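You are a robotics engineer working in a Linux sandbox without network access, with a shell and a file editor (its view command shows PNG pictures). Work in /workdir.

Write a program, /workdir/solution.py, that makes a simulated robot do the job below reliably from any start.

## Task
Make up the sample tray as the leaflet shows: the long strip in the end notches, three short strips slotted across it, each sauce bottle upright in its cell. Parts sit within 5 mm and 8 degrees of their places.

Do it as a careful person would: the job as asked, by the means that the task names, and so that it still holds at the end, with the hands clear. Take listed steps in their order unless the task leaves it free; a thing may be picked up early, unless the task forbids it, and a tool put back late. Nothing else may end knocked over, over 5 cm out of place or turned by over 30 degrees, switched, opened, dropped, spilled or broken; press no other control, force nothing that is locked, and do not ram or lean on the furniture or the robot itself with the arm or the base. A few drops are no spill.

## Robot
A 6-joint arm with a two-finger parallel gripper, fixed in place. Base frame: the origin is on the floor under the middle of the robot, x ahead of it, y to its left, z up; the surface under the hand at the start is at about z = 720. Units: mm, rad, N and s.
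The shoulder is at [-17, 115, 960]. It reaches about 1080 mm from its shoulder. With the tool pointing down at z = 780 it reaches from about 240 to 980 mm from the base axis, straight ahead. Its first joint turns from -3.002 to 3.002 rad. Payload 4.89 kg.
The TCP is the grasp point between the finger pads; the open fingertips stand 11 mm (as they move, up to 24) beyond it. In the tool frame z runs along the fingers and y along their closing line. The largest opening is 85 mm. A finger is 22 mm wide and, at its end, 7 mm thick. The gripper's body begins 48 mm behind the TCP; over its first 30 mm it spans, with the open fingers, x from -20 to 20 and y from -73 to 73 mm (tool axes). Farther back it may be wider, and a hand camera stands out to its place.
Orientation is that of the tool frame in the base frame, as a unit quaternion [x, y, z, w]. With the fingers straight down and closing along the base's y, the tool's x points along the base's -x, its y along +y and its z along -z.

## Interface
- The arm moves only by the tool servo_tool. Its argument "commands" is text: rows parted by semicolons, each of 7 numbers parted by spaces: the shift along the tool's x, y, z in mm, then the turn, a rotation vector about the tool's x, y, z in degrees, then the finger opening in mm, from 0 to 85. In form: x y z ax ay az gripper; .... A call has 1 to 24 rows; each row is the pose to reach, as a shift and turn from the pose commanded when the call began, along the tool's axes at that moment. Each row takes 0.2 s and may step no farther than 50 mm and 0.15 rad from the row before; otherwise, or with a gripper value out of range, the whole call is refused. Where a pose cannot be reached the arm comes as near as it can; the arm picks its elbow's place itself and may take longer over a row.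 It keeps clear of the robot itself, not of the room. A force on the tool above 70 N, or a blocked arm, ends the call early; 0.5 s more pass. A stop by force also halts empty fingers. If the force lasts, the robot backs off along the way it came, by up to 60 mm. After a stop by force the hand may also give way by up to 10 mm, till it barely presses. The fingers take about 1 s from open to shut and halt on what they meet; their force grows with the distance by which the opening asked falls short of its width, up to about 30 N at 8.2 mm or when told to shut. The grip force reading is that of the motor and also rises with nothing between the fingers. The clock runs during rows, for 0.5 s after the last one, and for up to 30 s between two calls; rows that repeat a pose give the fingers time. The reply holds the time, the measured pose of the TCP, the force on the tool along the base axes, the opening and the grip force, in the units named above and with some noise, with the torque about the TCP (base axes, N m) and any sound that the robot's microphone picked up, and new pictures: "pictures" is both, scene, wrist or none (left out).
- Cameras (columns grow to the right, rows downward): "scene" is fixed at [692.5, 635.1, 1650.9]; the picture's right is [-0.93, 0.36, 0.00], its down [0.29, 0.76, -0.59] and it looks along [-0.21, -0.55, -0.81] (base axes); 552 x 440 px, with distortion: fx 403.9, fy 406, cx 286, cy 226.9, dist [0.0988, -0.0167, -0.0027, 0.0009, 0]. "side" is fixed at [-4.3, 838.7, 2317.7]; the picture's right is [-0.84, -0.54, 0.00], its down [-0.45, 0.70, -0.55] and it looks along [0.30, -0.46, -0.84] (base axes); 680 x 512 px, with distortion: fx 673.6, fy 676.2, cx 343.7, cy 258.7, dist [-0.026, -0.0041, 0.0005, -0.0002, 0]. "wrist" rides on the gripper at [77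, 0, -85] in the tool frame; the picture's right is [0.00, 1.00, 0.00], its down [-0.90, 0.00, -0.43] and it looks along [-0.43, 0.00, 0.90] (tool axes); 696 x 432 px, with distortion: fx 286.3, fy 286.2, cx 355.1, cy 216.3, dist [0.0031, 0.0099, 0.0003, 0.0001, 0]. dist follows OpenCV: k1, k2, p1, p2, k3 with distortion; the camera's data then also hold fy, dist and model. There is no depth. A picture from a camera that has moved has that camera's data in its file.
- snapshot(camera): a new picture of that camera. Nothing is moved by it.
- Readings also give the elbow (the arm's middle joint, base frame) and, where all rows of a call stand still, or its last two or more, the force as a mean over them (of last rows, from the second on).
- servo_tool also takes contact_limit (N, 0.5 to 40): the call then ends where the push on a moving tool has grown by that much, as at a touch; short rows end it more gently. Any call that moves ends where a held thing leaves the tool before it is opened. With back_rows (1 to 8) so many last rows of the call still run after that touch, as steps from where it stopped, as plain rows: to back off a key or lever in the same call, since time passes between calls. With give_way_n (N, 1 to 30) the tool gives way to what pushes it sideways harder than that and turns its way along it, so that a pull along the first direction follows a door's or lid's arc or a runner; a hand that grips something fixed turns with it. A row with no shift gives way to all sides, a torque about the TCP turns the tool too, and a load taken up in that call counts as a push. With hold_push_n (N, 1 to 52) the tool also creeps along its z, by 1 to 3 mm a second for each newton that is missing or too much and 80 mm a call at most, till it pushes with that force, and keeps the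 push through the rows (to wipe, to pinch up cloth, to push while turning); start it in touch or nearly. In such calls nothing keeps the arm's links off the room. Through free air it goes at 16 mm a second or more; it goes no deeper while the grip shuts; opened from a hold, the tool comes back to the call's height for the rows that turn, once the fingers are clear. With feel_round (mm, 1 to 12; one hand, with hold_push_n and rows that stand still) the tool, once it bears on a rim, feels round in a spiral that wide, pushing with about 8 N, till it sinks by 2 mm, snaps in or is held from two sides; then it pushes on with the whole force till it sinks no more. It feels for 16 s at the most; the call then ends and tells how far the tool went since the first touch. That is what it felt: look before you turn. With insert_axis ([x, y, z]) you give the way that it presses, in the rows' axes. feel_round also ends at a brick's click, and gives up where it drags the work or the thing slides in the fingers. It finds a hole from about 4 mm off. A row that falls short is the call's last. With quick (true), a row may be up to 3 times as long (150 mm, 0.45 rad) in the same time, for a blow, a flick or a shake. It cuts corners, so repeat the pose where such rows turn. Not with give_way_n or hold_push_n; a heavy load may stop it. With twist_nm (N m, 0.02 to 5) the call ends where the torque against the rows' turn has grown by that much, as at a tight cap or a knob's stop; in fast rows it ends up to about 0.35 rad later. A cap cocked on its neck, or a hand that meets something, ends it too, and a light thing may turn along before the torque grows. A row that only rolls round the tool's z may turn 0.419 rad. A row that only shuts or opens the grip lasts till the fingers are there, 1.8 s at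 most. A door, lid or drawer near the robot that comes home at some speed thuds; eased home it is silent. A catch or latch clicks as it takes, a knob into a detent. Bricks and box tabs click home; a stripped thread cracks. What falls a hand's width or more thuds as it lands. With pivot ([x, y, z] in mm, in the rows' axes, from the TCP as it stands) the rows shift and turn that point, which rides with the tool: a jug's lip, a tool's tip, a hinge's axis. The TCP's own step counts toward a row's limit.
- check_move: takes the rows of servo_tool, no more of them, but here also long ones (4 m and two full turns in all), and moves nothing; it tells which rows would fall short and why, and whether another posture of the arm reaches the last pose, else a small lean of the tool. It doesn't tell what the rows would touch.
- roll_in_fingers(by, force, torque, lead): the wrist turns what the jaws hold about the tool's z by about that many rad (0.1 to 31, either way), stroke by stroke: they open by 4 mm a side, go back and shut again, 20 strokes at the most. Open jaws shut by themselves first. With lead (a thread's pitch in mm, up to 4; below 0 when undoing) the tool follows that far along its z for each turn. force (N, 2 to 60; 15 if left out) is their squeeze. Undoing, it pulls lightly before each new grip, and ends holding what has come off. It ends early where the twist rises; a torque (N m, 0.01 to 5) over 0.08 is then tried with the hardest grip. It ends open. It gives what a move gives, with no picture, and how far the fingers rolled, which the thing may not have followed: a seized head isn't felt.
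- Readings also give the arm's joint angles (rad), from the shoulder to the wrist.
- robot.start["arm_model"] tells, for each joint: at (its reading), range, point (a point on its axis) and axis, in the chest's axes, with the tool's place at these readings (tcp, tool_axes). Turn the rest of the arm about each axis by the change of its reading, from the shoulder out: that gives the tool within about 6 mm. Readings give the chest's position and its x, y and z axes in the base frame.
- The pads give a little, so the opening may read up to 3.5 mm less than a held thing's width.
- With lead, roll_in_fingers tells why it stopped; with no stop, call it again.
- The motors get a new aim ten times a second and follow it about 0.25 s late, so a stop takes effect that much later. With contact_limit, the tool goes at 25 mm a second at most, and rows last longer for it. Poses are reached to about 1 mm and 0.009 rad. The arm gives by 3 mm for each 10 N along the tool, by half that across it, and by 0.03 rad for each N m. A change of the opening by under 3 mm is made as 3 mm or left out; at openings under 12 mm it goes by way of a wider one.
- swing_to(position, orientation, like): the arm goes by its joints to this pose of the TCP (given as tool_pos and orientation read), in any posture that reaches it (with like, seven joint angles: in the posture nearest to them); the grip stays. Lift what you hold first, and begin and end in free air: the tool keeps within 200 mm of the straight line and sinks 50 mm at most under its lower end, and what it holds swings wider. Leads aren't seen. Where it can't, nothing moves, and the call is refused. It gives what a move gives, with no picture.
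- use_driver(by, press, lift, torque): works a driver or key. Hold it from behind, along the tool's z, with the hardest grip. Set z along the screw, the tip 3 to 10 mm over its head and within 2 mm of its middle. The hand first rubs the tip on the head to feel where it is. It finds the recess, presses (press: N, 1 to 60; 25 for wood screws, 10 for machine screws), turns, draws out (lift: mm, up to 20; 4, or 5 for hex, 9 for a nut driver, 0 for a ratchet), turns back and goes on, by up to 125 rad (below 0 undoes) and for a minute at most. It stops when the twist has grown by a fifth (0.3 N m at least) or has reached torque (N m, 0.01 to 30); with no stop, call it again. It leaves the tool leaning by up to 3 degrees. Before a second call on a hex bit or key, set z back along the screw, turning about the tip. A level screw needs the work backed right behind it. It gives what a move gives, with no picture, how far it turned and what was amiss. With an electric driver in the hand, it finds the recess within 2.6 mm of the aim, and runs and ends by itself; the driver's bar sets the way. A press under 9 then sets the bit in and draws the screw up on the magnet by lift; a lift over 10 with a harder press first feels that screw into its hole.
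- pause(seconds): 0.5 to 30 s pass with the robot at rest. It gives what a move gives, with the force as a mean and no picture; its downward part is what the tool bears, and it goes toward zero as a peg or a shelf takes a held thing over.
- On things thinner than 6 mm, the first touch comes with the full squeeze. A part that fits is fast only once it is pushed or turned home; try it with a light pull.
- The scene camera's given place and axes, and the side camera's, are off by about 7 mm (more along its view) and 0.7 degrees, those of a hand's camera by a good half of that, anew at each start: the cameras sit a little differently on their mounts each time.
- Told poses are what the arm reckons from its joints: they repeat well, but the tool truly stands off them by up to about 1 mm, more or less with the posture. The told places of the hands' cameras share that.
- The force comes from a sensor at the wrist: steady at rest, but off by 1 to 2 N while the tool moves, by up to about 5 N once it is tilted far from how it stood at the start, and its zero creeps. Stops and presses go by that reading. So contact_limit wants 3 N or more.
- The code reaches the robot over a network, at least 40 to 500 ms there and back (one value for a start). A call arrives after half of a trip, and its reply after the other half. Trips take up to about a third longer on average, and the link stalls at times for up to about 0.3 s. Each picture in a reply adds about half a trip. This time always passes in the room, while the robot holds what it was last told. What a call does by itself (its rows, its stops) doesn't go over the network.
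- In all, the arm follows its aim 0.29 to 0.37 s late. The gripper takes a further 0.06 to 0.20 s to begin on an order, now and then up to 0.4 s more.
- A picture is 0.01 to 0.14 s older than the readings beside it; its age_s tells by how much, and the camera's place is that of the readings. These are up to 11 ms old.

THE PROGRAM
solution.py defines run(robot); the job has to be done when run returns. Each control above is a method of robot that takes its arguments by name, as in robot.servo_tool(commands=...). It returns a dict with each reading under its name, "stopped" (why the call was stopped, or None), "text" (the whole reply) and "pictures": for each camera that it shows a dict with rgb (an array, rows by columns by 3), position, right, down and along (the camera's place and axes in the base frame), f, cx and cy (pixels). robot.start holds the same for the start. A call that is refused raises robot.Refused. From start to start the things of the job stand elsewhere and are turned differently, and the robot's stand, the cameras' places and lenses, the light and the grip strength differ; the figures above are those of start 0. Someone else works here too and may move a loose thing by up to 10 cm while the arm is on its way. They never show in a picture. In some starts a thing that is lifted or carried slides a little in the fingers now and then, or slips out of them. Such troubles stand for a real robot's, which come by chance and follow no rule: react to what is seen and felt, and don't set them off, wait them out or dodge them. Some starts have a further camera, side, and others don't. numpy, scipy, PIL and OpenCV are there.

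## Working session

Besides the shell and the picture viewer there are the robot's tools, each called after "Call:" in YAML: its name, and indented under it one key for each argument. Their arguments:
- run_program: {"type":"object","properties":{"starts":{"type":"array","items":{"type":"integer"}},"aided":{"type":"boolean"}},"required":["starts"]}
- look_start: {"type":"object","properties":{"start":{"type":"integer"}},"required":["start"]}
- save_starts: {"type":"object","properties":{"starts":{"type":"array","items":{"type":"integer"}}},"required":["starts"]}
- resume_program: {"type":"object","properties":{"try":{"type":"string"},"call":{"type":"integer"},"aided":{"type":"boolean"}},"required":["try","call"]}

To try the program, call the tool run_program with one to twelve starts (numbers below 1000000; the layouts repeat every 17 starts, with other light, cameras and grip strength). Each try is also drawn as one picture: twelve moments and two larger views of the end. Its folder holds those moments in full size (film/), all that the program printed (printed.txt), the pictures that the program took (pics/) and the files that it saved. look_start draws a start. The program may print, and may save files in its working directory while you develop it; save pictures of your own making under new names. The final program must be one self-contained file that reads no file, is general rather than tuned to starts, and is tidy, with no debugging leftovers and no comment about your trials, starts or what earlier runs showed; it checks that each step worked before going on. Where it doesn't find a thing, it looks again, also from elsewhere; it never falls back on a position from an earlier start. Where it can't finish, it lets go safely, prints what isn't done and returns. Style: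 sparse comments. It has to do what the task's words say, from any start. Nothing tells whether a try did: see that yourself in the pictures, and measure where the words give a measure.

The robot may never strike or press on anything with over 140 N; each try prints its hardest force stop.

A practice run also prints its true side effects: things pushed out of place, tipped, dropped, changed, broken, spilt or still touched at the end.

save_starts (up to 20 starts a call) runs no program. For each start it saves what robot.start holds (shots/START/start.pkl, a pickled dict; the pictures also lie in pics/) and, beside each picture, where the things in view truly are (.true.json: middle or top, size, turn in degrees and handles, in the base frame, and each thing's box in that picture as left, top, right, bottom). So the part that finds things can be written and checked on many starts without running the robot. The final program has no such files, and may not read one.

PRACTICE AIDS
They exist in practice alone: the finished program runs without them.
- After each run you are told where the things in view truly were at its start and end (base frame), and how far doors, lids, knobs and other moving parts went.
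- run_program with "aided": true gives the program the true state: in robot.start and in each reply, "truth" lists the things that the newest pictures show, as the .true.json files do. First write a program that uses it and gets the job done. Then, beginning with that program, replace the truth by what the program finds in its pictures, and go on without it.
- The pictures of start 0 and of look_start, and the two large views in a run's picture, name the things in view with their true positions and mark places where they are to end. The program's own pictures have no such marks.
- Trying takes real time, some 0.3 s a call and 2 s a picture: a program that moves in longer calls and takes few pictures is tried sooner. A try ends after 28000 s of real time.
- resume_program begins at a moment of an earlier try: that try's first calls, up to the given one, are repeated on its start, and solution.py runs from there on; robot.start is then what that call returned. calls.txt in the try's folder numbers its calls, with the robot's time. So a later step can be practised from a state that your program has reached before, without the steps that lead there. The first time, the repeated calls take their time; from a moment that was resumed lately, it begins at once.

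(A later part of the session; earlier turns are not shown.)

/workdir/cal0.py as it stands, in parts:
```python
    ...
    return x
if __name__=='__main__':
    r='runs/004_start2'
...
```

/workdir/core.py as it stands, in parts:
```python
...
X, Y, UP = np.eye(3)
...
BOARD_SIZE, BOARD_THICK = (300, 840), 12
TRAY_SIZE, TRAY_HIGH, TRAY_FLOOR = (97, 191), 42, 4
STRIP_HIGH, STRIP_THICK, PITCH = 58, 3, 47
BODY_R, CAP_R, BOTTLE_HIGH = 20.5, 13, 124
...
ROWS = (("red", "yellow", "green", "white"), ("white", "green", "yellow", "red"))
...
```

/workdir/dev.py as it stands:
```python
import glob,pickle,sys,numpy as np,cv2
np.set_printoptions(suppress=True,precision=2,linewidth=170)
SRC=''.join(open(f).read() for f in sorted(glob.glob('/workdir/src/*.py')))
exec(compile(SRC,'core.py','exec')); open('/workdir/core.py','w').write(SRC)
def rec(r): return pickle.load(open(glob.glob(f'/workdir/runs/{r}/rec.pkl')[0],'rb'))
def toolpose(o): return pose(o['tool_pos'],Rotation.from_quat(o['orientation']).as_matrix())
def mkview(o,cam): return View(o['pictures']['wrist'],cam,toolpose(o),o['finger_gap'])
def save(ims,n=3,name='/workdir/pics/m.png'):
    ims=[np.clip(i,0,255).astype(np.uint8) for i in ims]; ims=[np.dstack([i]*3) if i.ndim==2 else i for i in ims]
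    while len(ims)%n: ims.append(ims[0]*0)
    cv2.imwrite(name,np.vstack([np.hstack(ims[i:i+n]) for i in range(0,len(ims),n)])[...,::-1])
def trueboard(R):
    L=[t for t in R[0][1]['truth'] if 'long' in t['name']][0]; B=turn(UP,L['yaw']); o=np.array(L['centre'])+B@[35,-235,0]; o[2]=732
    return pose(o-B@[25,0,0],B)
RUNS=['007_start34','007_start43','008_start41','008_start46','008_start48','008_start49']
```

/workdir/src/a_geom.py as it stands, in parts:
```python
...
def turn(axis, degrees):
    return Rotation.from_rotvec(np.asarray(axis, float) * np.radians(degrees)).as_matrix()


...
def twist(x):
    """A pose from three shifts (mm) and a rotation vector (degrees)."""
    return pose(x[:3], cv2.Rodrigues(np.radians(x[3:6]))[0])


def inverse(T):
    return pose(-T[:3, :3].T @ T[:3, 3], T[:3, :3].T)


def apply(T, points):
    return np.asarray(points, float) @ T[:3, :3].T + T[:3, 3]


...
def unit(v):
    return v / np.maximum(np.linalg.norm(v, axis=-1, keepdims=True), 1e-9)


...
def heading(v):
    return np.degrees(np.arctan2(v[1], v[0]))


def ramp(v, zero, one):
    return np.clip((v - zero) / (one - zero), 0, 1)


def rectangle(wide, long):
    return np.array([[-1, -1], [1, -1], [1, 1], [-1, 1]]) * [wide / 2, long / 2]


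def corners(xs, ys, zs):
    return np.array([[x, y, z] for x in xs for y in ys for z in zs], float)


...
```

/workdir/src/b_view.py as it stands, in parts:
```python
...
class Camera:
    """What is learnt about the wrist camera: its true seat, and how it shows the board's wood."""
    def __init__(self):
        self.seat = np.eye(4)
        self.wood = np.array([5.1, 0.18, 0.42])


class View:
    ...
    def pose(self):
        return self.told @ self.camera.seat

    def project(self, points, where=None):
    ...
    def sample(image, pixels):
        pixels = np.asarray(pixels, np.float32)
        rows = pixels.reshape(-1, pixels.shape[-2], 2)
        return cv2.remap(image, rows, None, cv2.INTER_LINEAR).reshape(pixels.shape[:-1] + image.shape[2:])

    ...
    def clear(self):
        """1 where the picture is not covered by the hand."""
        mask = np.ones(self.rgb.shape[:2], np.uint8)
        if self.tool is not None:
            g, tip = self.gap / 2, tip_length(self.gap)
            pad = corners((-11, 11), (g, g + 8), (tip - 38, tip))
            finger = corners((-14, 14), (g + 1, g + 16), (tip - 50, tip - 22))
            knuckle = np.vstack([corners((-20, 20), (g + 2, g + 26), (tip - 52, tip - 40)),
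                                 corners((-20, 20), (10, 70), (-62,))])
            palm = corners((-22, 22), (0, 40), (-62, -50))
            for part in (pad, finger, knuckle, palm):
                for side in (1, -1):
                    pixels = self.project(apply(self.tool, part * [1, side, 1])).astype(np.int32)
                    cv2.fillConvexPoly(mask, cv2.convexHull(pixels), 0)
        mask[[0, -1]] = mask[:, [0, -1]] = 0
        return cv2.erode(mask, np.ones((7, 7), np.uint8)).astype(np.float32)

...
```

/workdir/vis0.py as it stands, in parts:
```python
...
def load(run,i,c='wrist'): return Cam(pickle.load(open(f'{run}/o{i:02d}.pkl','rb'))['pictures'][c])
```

View /workdir/pics/m.png

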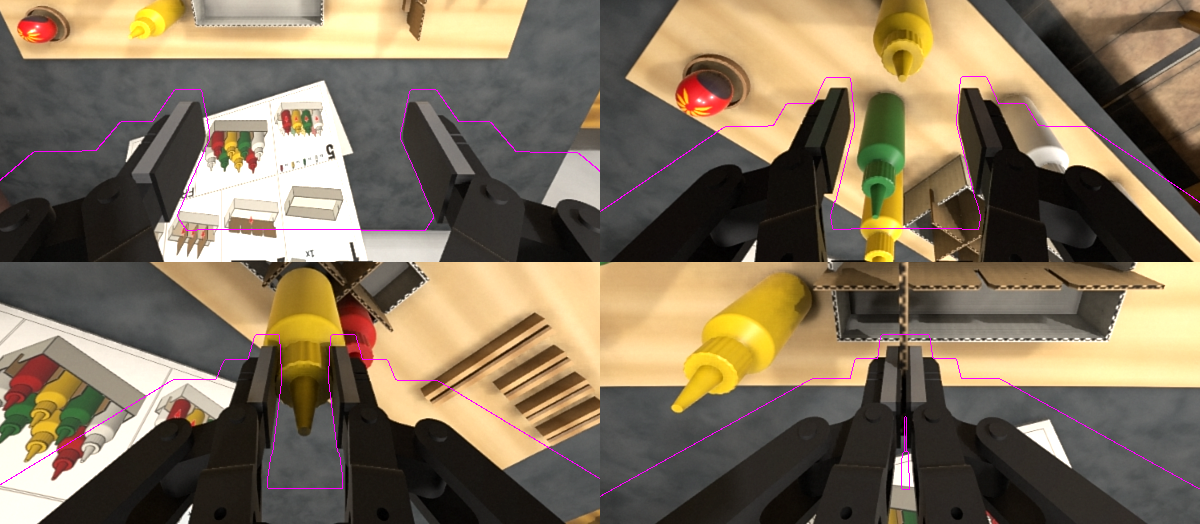

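```bash
cd /workdir; python - <<'E'
s=open('src/b_view.py').read()
s=s.replace("""corners((-20, 20), (g + 2, g + 26), (tip - 52, tip - 40)),
                                 corners((-20, 20), (10, 70), (-62,))])
            palm = corners((-22, 22), (0, 40), (-62, -50))""","""corners((-14, 14), (g + 2, g + 26), (tip - 52, tip - 42)),
                                 corners((-17, 17), (10, 66), (-62,))])
            palm = corners((-20, 20), (0, 40), (-62, -56))""")
s=s.replace("np.array([5.1, 0.18, 0.42])","np.array([5.1, 0.14, 0.3])")
open('src/b_view.py','w').write(s)
E
cat > src/c_shapes.py <<'E'


# ---------------------------------------------------------------- shapes

class Prism:
    """A polygon in x and y, drawn out along z."""

    def __init__(self, polygon, low, high, stuff, tones, step):
        self.polygon, self.low, self.high = np.array(polygon, float), low, high
        self.stuff, self.tones = stuff, np.array(tones)
        points, tangents = [], []
        for a, b in zip(self.polygon, np.roll(self.polygon, -1, 0)):
            n = int(np.linalg.norm(b - a) / step + 0.3)
            points += [a + (b - a) * (k + 0.5) / n for k in range(n)]
            tangents += [unit(b - a)] * n
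        self.points, self.tangents = (np.pad(v, ((0, 0), (0, 1))) for v in (points, tangents))

    def outline(self, eye):
        """Points on the silhouette seen from eye, and its outward normals there."""
        out = np.cross(self.tangents, UP)
        side_seen = ((eye - self.points) * out).sum(1) > 0
        points, normals = [], []
        for z, sign in ((self.low, -1), (self.high, 1)):
            on = side_seen != ((eye[2] - z) * sign > 0)
            p = self.points[on] + z * UP
            n = unit(np.cross(p - eye, self.tangents[on]))
            points.append(p)
            normals.append(n * np.sign((n * (out[on] + sign * UP)).sum(1))[:, None])
        return np.vstack(points), np.vstack(normals)

    def distance(self, points):
        x, y = abs(self.polygon).max(0)
        q = abs(points - (self.low + self.high) / 2 * UP) - [x, y, (self.high - self.low) / 2]
        return np.linalg.norm(np.maximum(q, 0), axis=-1) + np.minimum(q.max(-1), 0)


class Bottle:
    """The origin is the middle of its foot, and z runs to the nozzle."""
    PARTS = (((17.5, 0), (BODY_R, 4), (BODY_R, 72), (12, 82)), ((CAP_R, 84), (CAP_R, 100)), ((6, 100), (2.3, BOTTLE_HIGH)))
    RADII, HEIGHTS = np.vstack(PARTS).T
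    tones = np.array([0.7, 1, 1])

    def __init__(self, colour):
        self.stuff = colour

    def outline(self, eye):
        points, normals = [], []
        bearing, away = np.arctan2(eye[1], eye[0]), max(np.hypot(*eye[:2]), 1e-6)

        def radial(phi):
            return np.stack([np.cos(phi), np.sin(phi), 0 * phi], -1)

        for part in map(np.array, self.PARTS):
            faces = np.vstack([[0, -1], unit(np.diff(part, axis=0))[:, ::-1] * [1, -1], [0, 1]])
            for a, b, (nr, nz) in zip(part, part[1:], faces[1:]):
                n = int(np.linalg.norm(b - a) / 4)
                r, z = (a + (b - a) * (np.arange(n)[:, None] + 0.5) / n).T
                c = (nr * r + nz * (z - eye[2])) / (nr * away)
                r, z, c = r[abs(c) < 1], z[abs(c) < 1], c[abs(c) < 1]
                for sign in (1, -1):
                    out = radial(bearing + sign * np.arccos(c))
                    points.append(out * r[:, None] + z[:, None] * UP)
                    normals.append(out * nr + nz * UP)
            for (r, z), below, above in zip(part, faces, faces[1:]):
                out = radial(np.linspace(0, 2 * np.pi, int(r * 1.5) + 6, endpoint=False))
                p = out * r + z * UP
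                n1, n2 = (out * nr + nz * UP for nr, nz in (below, above))
                on = ((eye - p) * n1).sum(1) * ((eye - p) * n2).sum(1) < 0
                n = unit(np.cross(p - eye, np.cross(UP, out)))
                points.append(p[on])
                normals.append((n * np.sign((n * (n1 + n2)).sum(1))[:, None])[on])
        points, normals = np.vstack(points), np.vstack(normals)
        rays = (points + 2 * normals)[:, None] + np.arange(-120, 121, 4)[:, None] * unit(points - eye)[:, None]
        free = (self.distance(rays) > 0).all(1)
        return points[free], normals[free]

    def distance(self, points):
        z = points[..., 2]
        side = np.hypot(points[..., 0], points[..., 1]) - np.interp(z, self.HEIGHTS, self.RADII)
        end = np.maximum(-z, z - BOTTLE_HIGH)
        return np.where(end > 0, np.hypot(end, np.maximum(side, 0)), side)


def strip_shape(half_outline):
    """The origin is the strip's middle; x runs along it and y to its top edge."""
    half = np.array(half_outline, float) - [0, STRIP_HIGH / 2]
    shape = Prism(np.vstack([half, half[::-1] * [-1, 1]]), -STRIP_THICK / 2, STRIP_THICK / 2, "card", (1, 0.7, 0.7), 4)
    shape.length = 2 * half[:, 0].max()
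    return shape


BOARD = Prism(rectangle(*BOARD_SIZE), -0.5, 0, "wood", (1, 1, 1), 15)
TRAY = Prism(rectangle(*TRAY_SIZE), 0, TRAY_HIGH, "tray", (0, 2.5, 2.5), 5)
LONG = strip_shape([(91.5, 0), (91.5, 20), (99.5, 20), (99.5, 58), (49, 58), (49, 29), (45, 29), (45, 58), (2, 58), (2, 29)])
SHORT = strip_shape([(2, 29), (2, 0), (44.5, 0), (44.5, 58)])
BOTTLES = {colour: Bottle(colour) for colour in ROWS[0]}
ON_EDGE, ON_SIDE = turn(X, 90), turn(Y, 90)

FREE = (30, 30, 30, 20, 20, 20)


# ---------------------------------------------------------------- finding things

def edges(view, shape, T, reach):
    """Looks for the shape's outline within reach (mm) of where the pose T puts it."""
    eye = view.pose[:3, 3]
    points, normals = shape.outline(apply(inverse(T), eye))
    points, normals = apply(T, points), normals @ T[:3, :3].T
    seen = view.sample(view.clear, view.project(np.vstack([points, eye])))[:-1] > 0.9
    points, normals = points[seen], normals[seen]
    if not len(points):
        return points, normals, *np.zeros((3, 0))
    at = view.project(points)
    pixel = 1 / np.linalg.norm(view.project(points + normals) - at, axis=1)
    span = np.maximum(reach / pixel, 2)
    steps = np.arange(-np.ceil(span.max()) - 4, np.ceil(span.max()) + 4.1, 0.5)
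    across = unit(view.project(points + normals) - at)
    line = at[:, None] + steps[:, None] * across[:, None]
    along = across[:, None, ::-1] * [1, -1]
    tones = np.mean([view.sample(view.tones, line + k * along) for k in (-1.5, 0, 1.5)], 0)
    slope = 2 * np.linalg.norm(gaussian_filter1d(tones, 1.6, axis=1, order=1) * shape.tones, axis=2)
    like = view.sample(view.like(shape.stuff), line)
    score = np.sqrt(slope) * (0.15 + np.roll(like, 4, 1)) * (1 - 0.7 * np.roll(like, -5, 1))
    score *= (slope >= np.roll(slope, 1, 1)) & (slope >= np.roll(slope, -1, 1)) & (abs(steps) <= span[:, None])
    score *= view.sample(view.clear, line) * (1 - 0.4 * (steps / span[:, None]) ** 2)
    i, k = np.arange(len(points)), np.clip(score.argmax(1), 1, len(steps) - 2)
    a, b, c = slope[i, k - 1], slope[i, k], slope[i, k + 1]
    offset = steps[k] + 0.25 * np.clip((a - c) / np.minimum(a - 2 * b + c, -1e-9), -1, 1)
    return points, normals, offset * pixel, pixel, ramp(score[i, k], 0.05, 0.15)


def fit(views, shape, T, freedom, reaches=(8, 4, 2, 1.5), axes=None, calibrate=False):
    """Moves the pose T till the outline lies on the pictures' edges.

    freedom says how far it may shift (mm) and turn (degrees) along the axes given (else the base's).
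    Returns the pose and the share of the visible outline that the pictures bear out.
    """
    axes = np.eye(3) if axes is None else axes
    camera = views[0].camera
    prior = 1 / np.r_[np.maximum(freedom, 1e-4), (4, 4, 4, 0.4, 0.4, 0.4) if calibrate else [1e-4] * 6, 0.5] ** 2
    x = np.zeros(13)
    support = 0
    for reach in reaches:
        rows, found = [], [edges(view, shape, T, reach) for view in views]
        for view, (p, n, _, pixel, _) in zip(views, found):
            V = view.pose
            rows.append(np.c_[n @ axes, np.radians(np.cross(p - T[:3, 3], n)) @ axes,
                              -n @ V[:3, :3], -np.radians(np.cross(p - V[:3, 3], n)) @ V[:3, :3], pixel])
        J = np.vstack(rows)
        offset, pixel, strength = (np.concatenate([f[k] for f in found]) for k in (2, 3, 4))
        if strength.sum() < 8:
            return T, 0
        noise, step = 0.5 * pixel + 0.2, np.r_[np.zeros(12), x[12]]
        x[12] = 0
        for slack in (1, 1, 0.5, 0.5, 0.25, 0.25, 0.15, 0.15):
            miss = offset - J @ step
            weight = strength / noise ** 2 / (1 + (miss / np.maximum(slack * reach, 1.5 * noise)) ** 2) ** 2
            step = np.linalg.solve(J.T * weight @ J + np.diag(prior), J.T * weight @ offset - prior * x)
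        x += step
        T = pose(T[:3, 3] + axes @ step[:3], axes @ twist(step)[:3, :3] @ axes.T @ T[:3, :3])
        if calibrate:
            camera.seat = camera.seat @ twist(step[6:])
        support = np.sum(strength * (abs(offset - J @ step) < 2 * noise)) / max(len(offset), 20)
    return T, support


def search(views, stuff, frame, area, slices, yaws=(0,), count=1, cell=2.5, rim=6):
    """Where in the frame's area the pictures agree on a body of that stuff with these level slices."""
    xs, ys = (np.arange(low, high, cell) for low, high in area)
    grid = np.stack(np.meshgrid(xs, ys, [0]), -1)[:, :, 0]
    maps = []
    for z, _ in slices:
        total, seen = 0, 0
        for view in views:
            pixels = view.project(apply(frame, grid + z * UP))
            clear = view.sample(view.clear, pixels)
            total, seen = total + clear * view.sample(view.like(stuff), pixels), seen + clear
        maps.append((total / np.maximum(seen, 1)) ** 2)
    scores = np.zeros((len(yaws), len(ys), len(xs)), np.float32)
    for score, yaw in zip(scores, yaws):
        for image, (_, polygon) in zip(maps, slices):
            half = int((np.linalg.norm(polygon, axis=1).max() + rim) / cell) + 2
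            inside = np.zeros((2 * half + 1,) * 2, np.uint8)
            cv2.fillPoly(inside, [np.round((polygon @ turn(UP, yaw)[:2, :2].T / cell + half) * 16).astype(np.int32)], 1, shift=4)
            out = cv2.distanceTransform(1 - inside, cv2.DIST_L2, 3) * cell
            ring = (out > cell) & (out <= rim + cell)
            kernel = inside / inside.sum() - ring / ring.sum()
            score += cv2.filter2D(image, -1, kernel.astype(np.float32), borderType=cv2.BORDER_CONSTANT) / len(slices)
    best = scores.max(0)
    results = []
    for _ in range(count):
        j, i = np.unravel_index(best.argmax(), best.shape)
        if best[j, i] < 0.15:
            break
        results.append((frame @ pose((xs[i], ys[j], 0), turn(UP, yaws[scores[:, j, i].argmax()])), best[j, i]))
        best[np.linalg.norm(grid - grid[j, i], axis=2) < 25] = 0
    return results


def circle(r):
    return r * np.array([[np.cos(a), np.sin(a)] for a in np.arange(0, 6.2, 0.39)])
E
cat > t5.py <<'E'
from dev import *
import time
for s in list(range(17))+RUNS:
    if isinstance(s,int):
        d=pickle.load(open(f'shots/{s}/start.pkl','rb')); import json
        tr=[t for f in glob.glob(f'shots/{s}/pics/*.true.json') for t in json.load(open(f))['things']]
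    else: d=rec(s)[0][1]; tr=d['truth']
    B=trueboard([(0,{'truth':tr})]); out=[]
    for names in (('scene','side','wrist'),('scene','wrist')):
        t0=time.time()
        vs=[View(p,Camera(),*((toolpose(d),85) if n=='wrist' else ())) for n,p in d['pictures'].items() if n in names]
        T,sc=search(vs,'wood',pose((0,0,732)),((-500,1400),(-1300,1300)),[(0,rectangle(*BOARD_SIZE))],range(-90,90,3),cell=10,rim=20)[0]
        E=inverse(B)@T; out+=[E[:2,3].round(),round(heading(E[:3,0])),round(float(sc),2)]
    print(s,*out,round(time.time()-t0,1))
E
python t5.py
```

```text
0 [ 5. -2.] 0 0.49 [ 5. -2.] 0 0.69 0.2
1 [  5. -12.] 0 0.55 [  5. -12.] 0 0.55 0.2
2 [ 5. -2.] 0 0.61 [ 5. -2.] 0 0.61 0.2
3 [-5.  8.] 0 0.48 [-5.  8.] 0 0.51 0.2
4 [  5. -12.] 0 0.62 [  5. -12.] 0 0.68 0.1
5 [ 5. -2.] 0 0.55 [ 5. -2.] 0 0.58 0.2
6 [5. 8.] 0 0.48 [5. 8.] 0 0.5 0.1
7 [-5.  8.] 0 0.51 [-15.  -2.] 0 0.54 0.2
8 [5. 8.] 0 0.51 [ 5. 18.] 0 0.56 0.2
9 [-5. -2.] 0 0.51 [-5. -2.] 0 0.51 0.2
10 [5. 8.] 0 0.59 [ 5. -2.] 0 0.57 0.2
11 [ -5. -12.] 0 0.59 [  5. -12.] 0 0.59 0.2
12 [4. 2.] 0 0.58 [11.  9.] 0 0.58 0.2
13 [ 5. -2.] 0 0.62 [ 5. -2.] 0 0.62 0.2
14 [ 5. -2.] 0 0.64 [ 5. -2.] 0 0.65 0.2
15 [4. 2.] 0 0.57 [11.  9.] 0 0.68 0.2
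16 [-5. -2.] 0 0.55 [-5.  8.] 0 0.58 0.2
007_start34 [ -5. -12.] 0 0.65 [  5. -12.] 0 0.67 0.2
007_start43 [ -5. -12.] 0 0.61 [ -5. -22.] 0 0.67 0.2
008_start41 [ 5. -2.] 0 0.5 [-5. -2.] 0 0.59 0.2
008_start46 [-3. -5.] 0 0.6 [-3.  9.] 0 0.65 0.2
008_start48 [ 5. -2.] 0 0.55 [ 5. -2.] 0 0.58 0.2
008_start49 [11. -5.] 0 0.49 [ 11. -20.] 0 0.67 0.2
```

```bash
cd /workdir; cat > t6.py <<'E'
from dev import *
import time
def draw(v,shape,T,reach=2,im=None):
    im=v.rgb.copy() if im is None else im
    p,n,o,px,s=edges(v,shape,T,reach)
    if len(p):
        for q,k,oo,pp in zip(v.project(p),s,o,px):
            cv2.circle(im,tuple(np.round(q).astype(int).tolist()),1,(0,255,255) if k>.5 and abs(oo)<pp+.4 else (255,0,255),-1)
    return im
def setup(r):
    R=rec(r); B=trueboard(R); cam=Camera(); G=lambda t:[mkview(o,cam) for tag,o in R if tag==t]
    sv=G('survey'); P=apply(B,corners(range(-140,141,10),range(-410,411,10),[0]))
    t=np.vstack([v.sample(v.tones,v.project(P))[v.sample(v.clear,v.project(P))>.9] for v in sv]); t=t[t[:,0]>np.median(t[:,0])]; cam.wood=np.median(t,0)
    board,s0=fit(sv,BOARD,B@twist([8,-12,0,0,0,1.2]),(30,30,3,0,0,5),(25,10,5,3))
    (T,sc),=search(sv,'tray',board,((-130,130),(-350,350)),[(TRAY_HIGH,TRAY.polygon),(20,TRAY.polygon)],range(-90,90,5))
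    T,s1=fit(sv,TRAY,T,(30,30,0,0,0,10))
    cal=G('cal'); T,s2=fit(cal,TRAY,T,(30,30,3,0,0,10),(10,6,3,2,1.5),calibrate=True)
    for v in sv+cal: v.__dict__.pop('clear',0)
    board,s3=fit(sv,BOARD,board,(30,30,3,0,0,5),(6,3,2))
    info=(round(float(sc),2),np.array([s0,s1,s2,s3]))
    return R,B,cam,G,sv,board,T,info
def err(B,T,c): return B[:3,:3].T@(T[:3,3]-c)
if __name__=='__main__':
  for r in RUNS:
    t0=time.time()
    R,B,cam,G,sv,board,T,info=setup(r); tr=R[0][1]['truth']
    print(r,*info,'seat',cam.seat[:3,3],Rotation.from_matrix(cam.seat[:3,:3]).as_rotvec(degrees=True),'tray',(inverse(B)@T)[:3,3],round(heading((inverse(B)@T)[:3,0]),2),'board',(inverse(B)@board)[:3,3],round(heading((inverse(B)@board)[:3,0]),2))
    area=((-190,170),(-620,600))
    for sh,n in((LONG,1),(SHORT,3)):
        for T,sc in search(sv,'card',board,((-150,150),(-420,420)),[(54,rectangle(sh.length,4))],count=n+2,cell=2):
            T,s=fit(sv,sh,T@pose((0,0,31),ON_EDGE),(30,30,0,0,0,3)); print('   strip',sh.length,round(float(sc),2),round(s,2),(inverse(B)@T)[:3,3].round(1),end='')
        print()
    for col,sh in BOTTLES.items():
        tb=[np.array(t['centre']) for t in tr if col+' sauce' in t['name']]; print('  ',col,end=' ')
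        for T,sc in search(sv,col,board,area,[(58,circle(18)),(86,circle(10))],count=4):
            T,s=fit(sv,sh,T,(30,30,6,0,0,0)); c=apply(T,[0,0,62]); print('| U %.2f %.2f'%(sc,s),min([c-t for t in tb],key=np.linalg.norm).round(1),end='')
        side=np.vstack([np.c_[sh.HEIGHTS-62,sh.RADII],np.c_[sh.HEIGHTS-62,-sh.RADII][::-1]])
        for T,sc in search(sv,col,board,area,[(14,side)],range(0,360,10),count=3):
            T,s=fit(sv,sh,T@pose((-62,0,14),ON_SIDE),(30,30,8,0,0,15)); c=apply(T,[0,0,62]); print('| L %.2f %.2f'%(sc,s),min([c-t for t in tb],key=np.linalg.norm).round(1) if s>.45 else '',end='')
        print()
    print(round(time.time()-t0,1))
E
python t6.py
```

```text
007_start34 0.72 [0.91 0.88 0.9  0.92] seat [-0.72  0.44 -7.59] [-0.13 -0.1  -0.01] tray [25.05  0.47 -1.03] 0.07 board [-1.11 -0.14 -1.11] 0.07
   strip 199.0 0.37 0.67 [-11.4 235.9  29.9]   strip 199.0 0.26 0.37 [-37.7 236.5  29.9]   strip 199.0 0.25 0.39 [ 10.8 236.7  29.9]
   strip 89.0 0.47 0.61 [ 43.8 236.   29.9]   strip 89.0 0.44 0.78 [-41.7 384.7  29.9]   strip 89.0 0.35 0.33 [ 76.2 235.6  29.9]   strip 89.0 0.33 0.1 [ -81.9 -380.7   29.9]   strip 89.0 0.29 0.47 [ 19.1 236.5  29.9]
   red | U 0.49 0.29 [-2.6 27.4 43.5]| U 0.46 0.85 [-1.4 -0.5  1.9]| U 0.41 0.30 [-4.6 52.7 50.7]| U 0.24 0.18 [-5.8 14.9 48.8]| L 0.85 0.89 [ 0.2 -1.3 -1.7]| L 0.72 0.53 [-2.2 45.3  0.1]| L 0.60 0.30 
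   yellow | U 0.47 0.88 [-0.9  0.1  2.1]| U 0.44 0.81 [-0.5 -0.5  0.2]| U 0.17 0.27 [-3.2  7.6 -5.2]| U 0.15 0.11 [-25.1   4.5   1.6]| L 0.39 0.16 | L 0.39 0.33 | L 0.39 0.25 
   green | U 0.54 0.61 [-0.5 -0.2  0.4]| U 0.44 0.11 [-12.2  28.3  44.7]| U 0.42 0.18 [-18.9  62.8  52.7]| U 0.23 0.09 [-22.2  13.4  57.3]| L 0.79 0.88 [-0.  -1.4 -1.8]| L 0.66 0.42 | L 0.56 0.47 [  2.1 -17.2  -7.8]
   white | U 0.48 0.62 [-1.3 -0.7  1.8]| U 0.43 0.78 [-1.1 -0.2  1.9]| U 0.22 0.15 [167.2 -31.9  -4.8]| U 0.21 0.14 [-28.7 137.8 -12.3]| L 0.46 0.24 | L 0.46 0.23 | L 0.41 0.25 
2.4
007_start43 0.77 [0.8  0.86 0.92 0.84] seat [ 2.21 -1.16  1.64] [0.01 0.25 0.29] tray [24.69  0.14 -1.02] -0.36 board [-2.77 -1.04 -0.53] -0.21
   strip 199.0 0.42 0.69 [-11.  233.7  30.5]   strip 199.0 0.34 0.36 [-34.2 235.6  30.5]   strip 199.0 0.31 0.42 [  8.8 234.6  30.5]
   strip 89.0 0.5 0.54 [ 44.3 233.3  30.5]   strip 89.0 0.47 0.75 [-41.  383.7  30.5]   strip 89.0 0.4 0.41 [ 14.9 232.7  30.5]   strip 89.0 0.34 0.38 [ 67.9 233.1  30.5]   strip 89.0 0.33 0.46 [-66.1 235.6  30.5]
   red | U 0.51 0.81 [-4.  -0.3  2.5]| U 0.49 0.53 [-2.9  2.1  5.4]| U 0.30 0.15 [-12.5   1.9 -12.2]| U 0.17 0.12 [ 51.1  43.3 -12.3]| L 0.52 0.32 | L 0.49 0.26 | L 0.41 0.22 
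   yellow | U 0.54 0.81 [-4.1  1.5  4.3]| U 0.46 0.88 [-3.7 -1.7  1.2]| U 0.29 0.23 [-1.3  8.3 -6. ]| U 0.16 0.10 [-22.3  11.9  -3.9]| L 0.45 0.19 | L 0.44 0.23 | L 0.40 0.30 
   green | U 0.60 0.58 [-3.   0.   0.5]| U 0.48 0.52 [-3.5 -0.2  1.5]| L 0.28 0.17 | L 0.28 0.12 | L 0.22 0.17 
   white | U 0.49 0.39 [-5.9 32.2 49. ]| U 0.42 0.48 [-2.1  0.8  2.8]| U 0.39 0.45 [-7.3 52.1 45.3]| U 0.24 0.36 [-4.5  7.2 47.6]| L 0.85 0.88 [-4.2  1.1  3.9]| L 0.68 0.45 [-5.7 25.2 -1.9]| L 0.59 0.56 [-7.  47.2  4.1]
2.3
008_start41 0.74 [0.89 0.9  0.97 0.78] seat [ 0.3  -1.81 -6.64] [-0.42  0.18 -0.3 ] tray [26.28 -0.31 -0.75] 0.34 board [ 1.99 -0.61 -1.16] 0.2
   strip 199.0 0.35 0.65 [ -9.9 234.3  29.8]   strip 199.0 0.28 0.32 [-31.7 236.   29.8]   strip 199.0 0.24 0.36 [ 14.2 235.6  29.8]
   strip 89.0 0.51 0.7 [-39.7 384.2  29.8]   strip 89.0 0.42 0.53 [ 44.6 234.8  29.8]   strip 89.0 0.32 0.39 [ 21.3 234.9  29.8]   strip 89.0 0.31 0.27 [-13.1 384.4  29.8]   strip 89.0 0.29 0.32 [ 70.6 234.7  29.8]
   red | U 0.49 0.77 [1.5 0.1 1.3]| U 0.42 0.19 [-11.4  59.7  55.4]| U 0.38 0.19 [-8.4 20.7 41.4]| U 0.20 0.10 [-19.    7.8  53.4]| L 0.88 0.86 [ 2.7 -0.3 -0.5]| L 0.74 0.44 | L 0.62 0.32 
   yellow | U 0.50 0.65 [ 1.6 -0.5  2.4]| U 0.47 0.78 [ 2.4 -0.2  1. ]| U 0.20 0.13 [10.2 12.6 -7.7]| U 0.18 0.11 [-14.6  19.7   4.7]| L 0.40 0.18 | L 0.38 0.15 | L 0.36 0.15 
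   green | U 0.63 0.57 [ 2.  -3.3 -2.8]| U 0.47 0.63 [ 2.3 -0.2  1.1]| U 0.16 0.09 [-2.4 19.8  5.3]| L 0.43 0.20 | L 0.41 0.16 | L 0.36 0.13 
   white | U 0.52 0.48 [ 0.4 -1.6 -0.6]| U 0.47 0.50 [ 1.9 -1.   0.9]| U 0.24 0.48 [ 2.4 -2.3 -2.1]| U 0.23 0.12 [116.1  73.5 -11.2]| L 0.46 0.19 | L 0.45 0.22 | L 0.41 0.20 
2.3
008_start46 0.7 [0.95 0.94 0.97 0.5 ] seat [1.32 0.53 5.52] [ 0.18  0.4  -0.58] tray [25.61  0.2  -1.12] 0.73 board [-0.21  0.87 -1.78] 0.42
   strip 199.0 0.34 0.5 [-11.  235.6  29.2]   strip 199.0 0.27 0.28 [-32.3 236.   29.2]   strip 199.0 0.25 0.28 [ 10.2 236.   29.2]
   strip 89.0 0.49 0.57 [-43.2 385.   29.2]   strip 89.0 0.44 0.44 [ 41.5 237.2  29.2]   strip 89.0 0.33 0.29 [ 67.9 236.2  29.2]   strip 89.0 0.29 0.25 [-13.  383.2  29.2]   strip 89.0 0.29 0.33 [ 14.9 236.9  29.2]
   red | U 0.48 0.54 [ 4.7  3.1 -3.2]| U 0.45 0.13 [-30.5  22.4  50.8]| U 0.41 0.22 [-53.4  36.6  49. ]| U 0.22 0.12 [-20.4   6.6  46.3]| L 0.86 0.81 [1.7 2.8 0.5]| L 0.72 0.39 | L 0.60 0.37 
   yellow | U 0.59 0.43 [2.6 2.3 0.8]| U 0.48 0.59 [-1.   1.6  3.9]| U 0.17 0.18 [-11.7  22.2  11.9]| U 0.16 0.15 [-12.2  -0.   -6.4]| L 0.42 0.19 | L 0.41 0.17 | L 0.35 0.13 
   green | U 0.66 0.57 [2.3 3.4 2.8]| U 0.49 0.34 [ 7.1  0.7 -5.5]| U 0.21 0.58 [-1.9  8.5 10.2]| U 0.18 0.09 [-16.   10.5  -2.7]| L 0.50 0.31 | L 0.47 0.20 | L 0.43 0.23 
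   white | U 0.50 0.39 [ 0.6 -0.5 -1.1]| U 0.47 0.36 [-1.2 -1.4 -1.8]| U 0.25 0.14 [-15.1 137.6 -16.1]| U 0.23 0.19 [  9.6 117.8 -26.8]| L 0.45 0.22 | L 0.43 0.18 | L 0.40 0.18 
2.2
008_start48 0.77 [0.93 0.83 0.96 0.71] seat [ 2.65 -0.19 -1.8 ] [-0.2   0.1  -0.15] tray [26.36 -0.08 -1.61] 0.42 board [ 1.27 -1.24 -2.03] 0.28
   strip 199.0 0.35 0.53 [-10.6 233.2  29. ]   strip 199.0 0.27 0.25 [-34.6 232.8  29. ]   strip 199.0 0.24 0.12 [ -44.1 -381.6   29. ]
   strip 89.0 0.48 0.57 [-40.7 383.2  29. ]   strip 89.0 0.44 0.49 [ 44.  233.6  29. ]   strip 89.0 0.37 0.14 [ -49.  -381.3   29. ]   strip 89.0 0.35 0.1 [ -22.6 -381.4   29. ]   strip 89.0 0.34 0.27 [ 67.4 234.   29. ]
   red | U 0.47 0.63 [ 2.3 -2.4 -3.2]| U 0.44 0.27 [-11.2  52.5  43.4]| U 0.39 0.23 [ 1.7 23.1 49.8]| U 0.23 0.33 [  3.3 -13.2 -11.7]| L 0.83 0.81 [ 4.  -7.4 -7.8]| L 0.69 0.45 [-4.3 21.2 -6.5]| L 0.57 0.30 
   yellow | U 0.53 0.73 [ 2.7 -1.4  1.5]| U 0.41 0.54 [ 2.4 -3.1 -3.2]| U 0.19 0.24 [ 3.   9.  -8.7]| L 0.50 0.34 | L 0.46 0.32 | L 0.45 0.28 
   green | U 0.52 0.53 [2.5 0.6 1.1]| U 0.44 0.21 [-0.5 27.6 47.3]| U 0.42 0.22 [-4.4 62.1 51.6]| U 0.23 0.15 [-2.3 10.1 52.2]| L 0.85 0.84 [ 2.7 -1.5  0.4]| L 0.69 0.47 [ 2.  51.6 19. ]| L 0.60 0.30 
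   white | U 0.51 0.45 [ 1.9 -1.9 -2.1]| U 0.48 0.56 [ 3.2 -0.1 -0. ]| U 0.31 0.14 [-24.2  67.9 -18.6]| U 0.31 0.14 [ 97.6 238.6  -8.9]| L 0.49 0.19 | L 0.47 0.16 | L 0.44 0.17 
2.2
008_start49 0.72 [0.93 0.84 0.94 0.92] seat [ 0.63 -1.58 -1.25] [ 0.13 -0.06 -0.19] tray [25.96 -0.22 -0.43] 0.22 board [ 0.2  -0.64 -1.87] 0.16
   strip 199.0 0.38 0.65 [-10.7 234.   29.1]   strip 199.0 0.3 0.29 [-40.3 233.8  29.1]   strip 199.0 0.27 0.34 [  9.1 235.3  29.1]
   strip 89.0 0.49 0.77 [-40.6 383.9  29.1]   strip 89.0 0.47 0.5 [ 44.2 234.2  29.1]   strip 89.0 0.37 0.2 [ -55.7 -379.8   29.1]   strip 89.0 0.35 0.35 [ 19.8 233.8  29.1]   strip 89.0 0.33 0.31 [ 68.4 234.2  29.1]
   red | U 0.49 0.35 [13.9 14.4 35.8]| U 0.46 0.70 [-1.7 -1.2  0.4]| U 0.39 0.46 [29.3 30.3 41.4]| U 0.26 0.59 [-2.2 -2.1 -1.7]| L 0.88 0.87 [-0.  -2.1 -1.1]| L 0.73 0.43 | L 0.61 0.33 
   yellow | U 0.48 0.88 [ 0.5 -1.4 -0.6]| U 0.46 0.80 [-0.5 -1.6  0.4]| U 0.20 0.17 [18.8  7.2 -5.1]| U 0.18 0.22 [ 2.4  3.3 -8.5]| L 0.40 0.21 | L 0.40 0.23 | L 0.40 0.21 
   green | U 0.62 0.66 [ 0.  -1.6  1.6]| U 0.49 0.48 [-0.8 -2.8 -3.2]| L 0.36 0.19 | L 0.36 0.13 | L 0.29 0.13 
   white | U 0.54 0.61 [-0.2 -1.  -0.2]| U 0.49 0.59 [-0.6 -0.9  0.4]| U 0.24 0.12 [150.5 -63.6 -12.8]| U 0.22 0.14 [132.6 -82.7 -19.3]| L 0.49 0.23 | L 0.48 0.20 | L 0.44 0.22 
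2.2
```

```bash
cd /workdir; cat > t7.py <<'E'
from t6 import *
for r in RUNS:
    R,B,cam,G,sv,board,T0,info=setup(r); cal=G('cal'); print(r)
    for name,vs in (('cal',cal),('cal+sv',cal+sv),('5+sv',[cal[i] for i in (0,2,3,4,5)]+sv),('cal+strip',cal+sv+G('strip')[:2])):
        cam.seat=np.eye(4); T,s=fit(vs,TRAY,T0,(30,30,3,0,0,10),(10,6,3,2,1.5),calibrate=True); E=inverse(B)@T
        b,s3=fit(sv,BOARD,board,(30,30,3,0,0,5),(6,3,2)); Eb=inverse(B)@b
        print('  %-9s'%name,round(s,2),cam.seat[:3,3],Rotation.from_matrix(cam.seat[:3,:3]).as_rotvec(degrees=True),E[:3,3],round(heading(E[:3,0]),2),'board',round(s3,2),Eb[:3,3],round(heading(Eb[:3,0]),2))
    for v in cal+sv:
        T1,s=fit([v],TRAY,T,(30,30,0,0,0,10),(3,2)); E=inverse(B)@T1; print('    ',E[:2,3].round(1),round(heading(E[:3,0]),1),end='')
    print()
E
python t7.py
```

```text
007_start34
  cal       0.9 [-0.73  0.4  -7.61] [-0.14 -0.1  -0.01] [25.05  0.48 -0.99] 0.07 board 0.92 [-1.1  -0.09 -0.59] 0.08
  cal+sv    0.92 [-0.22  0.03 -6.67] [-0.19 -0.21  0.04] [25.05  0.32 -0.74] -0.01 board 0.92 [-0.66 -0.43 -1.04] 0.01
  5+sv      0.92 [-0.3   0.47 -6.82] [-0.15 -0.22  0.04] [25.02  0.14 -0.37] -0.02 board 0.92 [-0.69 -0.57 -0.8 ] 0.01
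  cal+strip 0.92 [-0.12  0.05 -6.49] [-0.18 -0.23  0.03] [25.04  0.23 -0.69] -0.0 board 0.92 [-0.62 -0.51 -1.18] 0.01
     [25. -0.] 0.0     [25.4  0.7] -0.1     [25.1  0.1] -0.1     [24.9  0.3] 0.2     [25.4 -0.1] -0.1     [24.6  0.5] 0.0     [25.2  0.6] 0.1     [25.1 -1. ] 0.2     [25.   0.3] -0.1     [25.1  0.4] -0.1     [25. -0.] 0.0
007_start43
  cal       0.93 [ 2.21 -1.15  1.66] [0.02 0.25 0.29] [24.69  0.14 -1.04] -0.36 board 0.85 [-2.79 -1.04 -0.66] -0.21
  cal+sv    0.93 [ 1.69 -2.57  2.54] [-0.25  0.42  0.06] [24.59 -0.01 -0.73] -0.06 board 0.87 [-1.51 -0.72 -1.59] -0.05
  5+sv      0.91 [ 1.85 -2.08  2.23] [-0.22  0.4   0.05] [24.67 -0.13 -0.29] -0.07 board 0.87 [-1.41 -0.81 -1.2 ] -0.06
  cal+strip 0.92 [ 1.74 -2.57  2.86] [-0.25  0.42  0.01] [24.57 -0.14 -0.66] -0.01 board 0.87 [-1.44 -0.8  -1.87] -0.03
     [24.9  0.3] -0.1     [24.5  0.2] -0.1     [24.9  0.4] -0.1     [24.4 -0.3] 0.0     [24.8 -0.4] 0.0     [24.8  0.1] 0.0     [24.7 -0.1] 0.1     [24.8 -0.6] 0.1     [24.3 -0. ] -0.2     [24.8  0.9] -0.0     [24.4  0. ] 0.1
008_start41
  cal       0.97 [ 0.29 -1.82 -6.66] [-0.42  0.18 -0.3 ] [26.28 -0.31 -0.72] 0.34 board 0.78 [ 2.01 -0.59 -1.01] 0.2
  cal+sv    0.94 [ 0.72 -0.83 -6.37] [-0.19  0.02  0.03] [26.35 -0.39 -0.84] 0.01 board 0.89 [ 0.92 -0.73 -1.04] -0.05
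  5+sv      0.94 [ 0.73 -0.23 -6.77] [-0.14  0.01  0.03] [26.35 -0.48 -0.35] -0.0 board 0.89 [ 0.85 -0.82 -0.43] -0.05
  cal+strip 0.95 [ 0.84 -0.89 -6.15] [-0.2  -0.    0.02] [26.35 -0.47 -0.82] 0.0 board 0.89 [ 0.98 -0.88 -1.14] -0.04
     [26.1 -0.4] -0.1     [26.4 -0.1] -0.1     [26.4 -0.8] -0.0     [26.5  0.1] 0.1     [26.6 -0.6] -0.0     [26.  -0.4] -0.0     [26.5 -0.4] 0.1     [26.3 -0.2] 0.2     [26.6 -0.9] -0.0     [26.4 -0.1] -0.1     [26.3 -0.8] 0.2
008_start46
  cal       0.97 [1.31 0.54 5.53] [ 0.19  0.4  -0.58] [25.62  0.2  -1.14] 0.73 board 0.49 [ 0.15  0.87 -1.92] 0.43
  cal+sv    0.96 [2.76 0.9  5.81] [ 0.28 -0.08  0.05] [25.63  0.14 -1.16] -0.02 board 0.95 [ 0.12 -0.37 -1.19] -0.05
  5+sv      0.96 [2.67 0.9  5.77] [ 0.28 -0.07  0.05] [25.59  0.18 -1.15] -0.03 board 0.95 [ 0.08 -0.38 -1.2 ] -0.05
  cal+strip 0.97 [2.76 0.83 6.09] [ 0.28 -0.07  0.03] [25.62  0.08 -1.13] 0.0 board 0.95 [ 0.19 -0.38 -1.47] -0.04
     [25.6 -0. ] -0.1     [25.7  0.2] -0.0     [25.5  0.5] 0.0     [25.4  0.4] 0.0     [25.8  0. ] -0.1     [25.6  0.1] -0.1     [25.6 -0.3] 0.1     [25.7  0.2] 0.1     [25.7 -0.1] 0.0     [25.4 -0.1] -0.1     [25.7  0.6] 0.1
008_start48
  cal       0.96 [ 2.65 -0.2  -1.81] [-0.2   0.1  -0.14] [26.36 -0.08 -1.6 ] 0.41 board 0.71 [ 1.29 -1.23 -2.  ] 0.28
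  cal+sv    0.95 [ 2.27  0.51 -1.45] [-0.03  0.1   0.32] [26.38 -0.04 -1.66] 0.02 board 0.98 [ 0.86 -0.08 -2.67] -0.03
  5+sv      0.94 [ 2.27  0.25 -1.33] [-0.05  0.1   0.32] [26.35 -0.01 -1.91] 0.01 board 0.98 [ 0.83 -0.1  -2.85] -0.03
  cal+strip 0.95 [ 2.33  0.63 -1.47] [-0.02  0.09  0.28] [26.36 -0.09 -1.56] 0.04 board 0.98 [ 0.85 -0.2  -2.62] -0.0
     [26.5  0. ] -0.1     [26.4 -0.1] 0.0     [26.4 -0.2] 0.1     [26.3  0.3] 0.0     [26.5 -0.4] 0.0     [26.1 -0.1] -0.0     [26.4  0. ] 0.1     [26.7  0.1] 0.1     [26.3 -0.1] 0.0     [26.3  0.2] 0.2     [26.3 -0. ] 0.3
008_start49
  cal       0.94 [ 0.63 -1.58 -1.26] [ 0.13 -0.06 -0.19] [25.96 -0.22 -0.41] 0.22 board 0.92 [ 0.21 -0.63 -1.86] 0.16
  cal+sv    0.92 [ 0.77 -1.81 -1.56] [ 0.06 -0.13  0.  ] [25.96 -0.18 -0.41] 0.03 board 0.93 [ 0.53 -0.58 -1.54] 0.02
  5+sv      0.92 [ 0.75 -1.07 -2.1 ] [ 0.12 -0.14 -0.  ] [25.95 -0.24  0.22] 0.03 board 0.93 [ 0.44 -0.66 -0.83] 0.02
  cal+strip 0.92 [ 0.82 -1.85 -1.43] [ 0.06 -0.14 -0.01] [25.95 -0.24 -0.39] 0.03 board 0.93 [ 0.55 -0.63 -1.65] 0.03
     [25.8 -0.3] -0.1     [26.1  0.3] 0.0     [25.9 -0.4] 0.0     [26.   0.1] 0.1     [25.9 -0.5] 0.1     [26.   0.1] 0.1     [26.3 -0.2] 0.1     [26.  -0.4] 0.0     [25.9  0. ] 0.0     [26.  -0.4] -0.1     [25.9 -0.4] 0.3
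```

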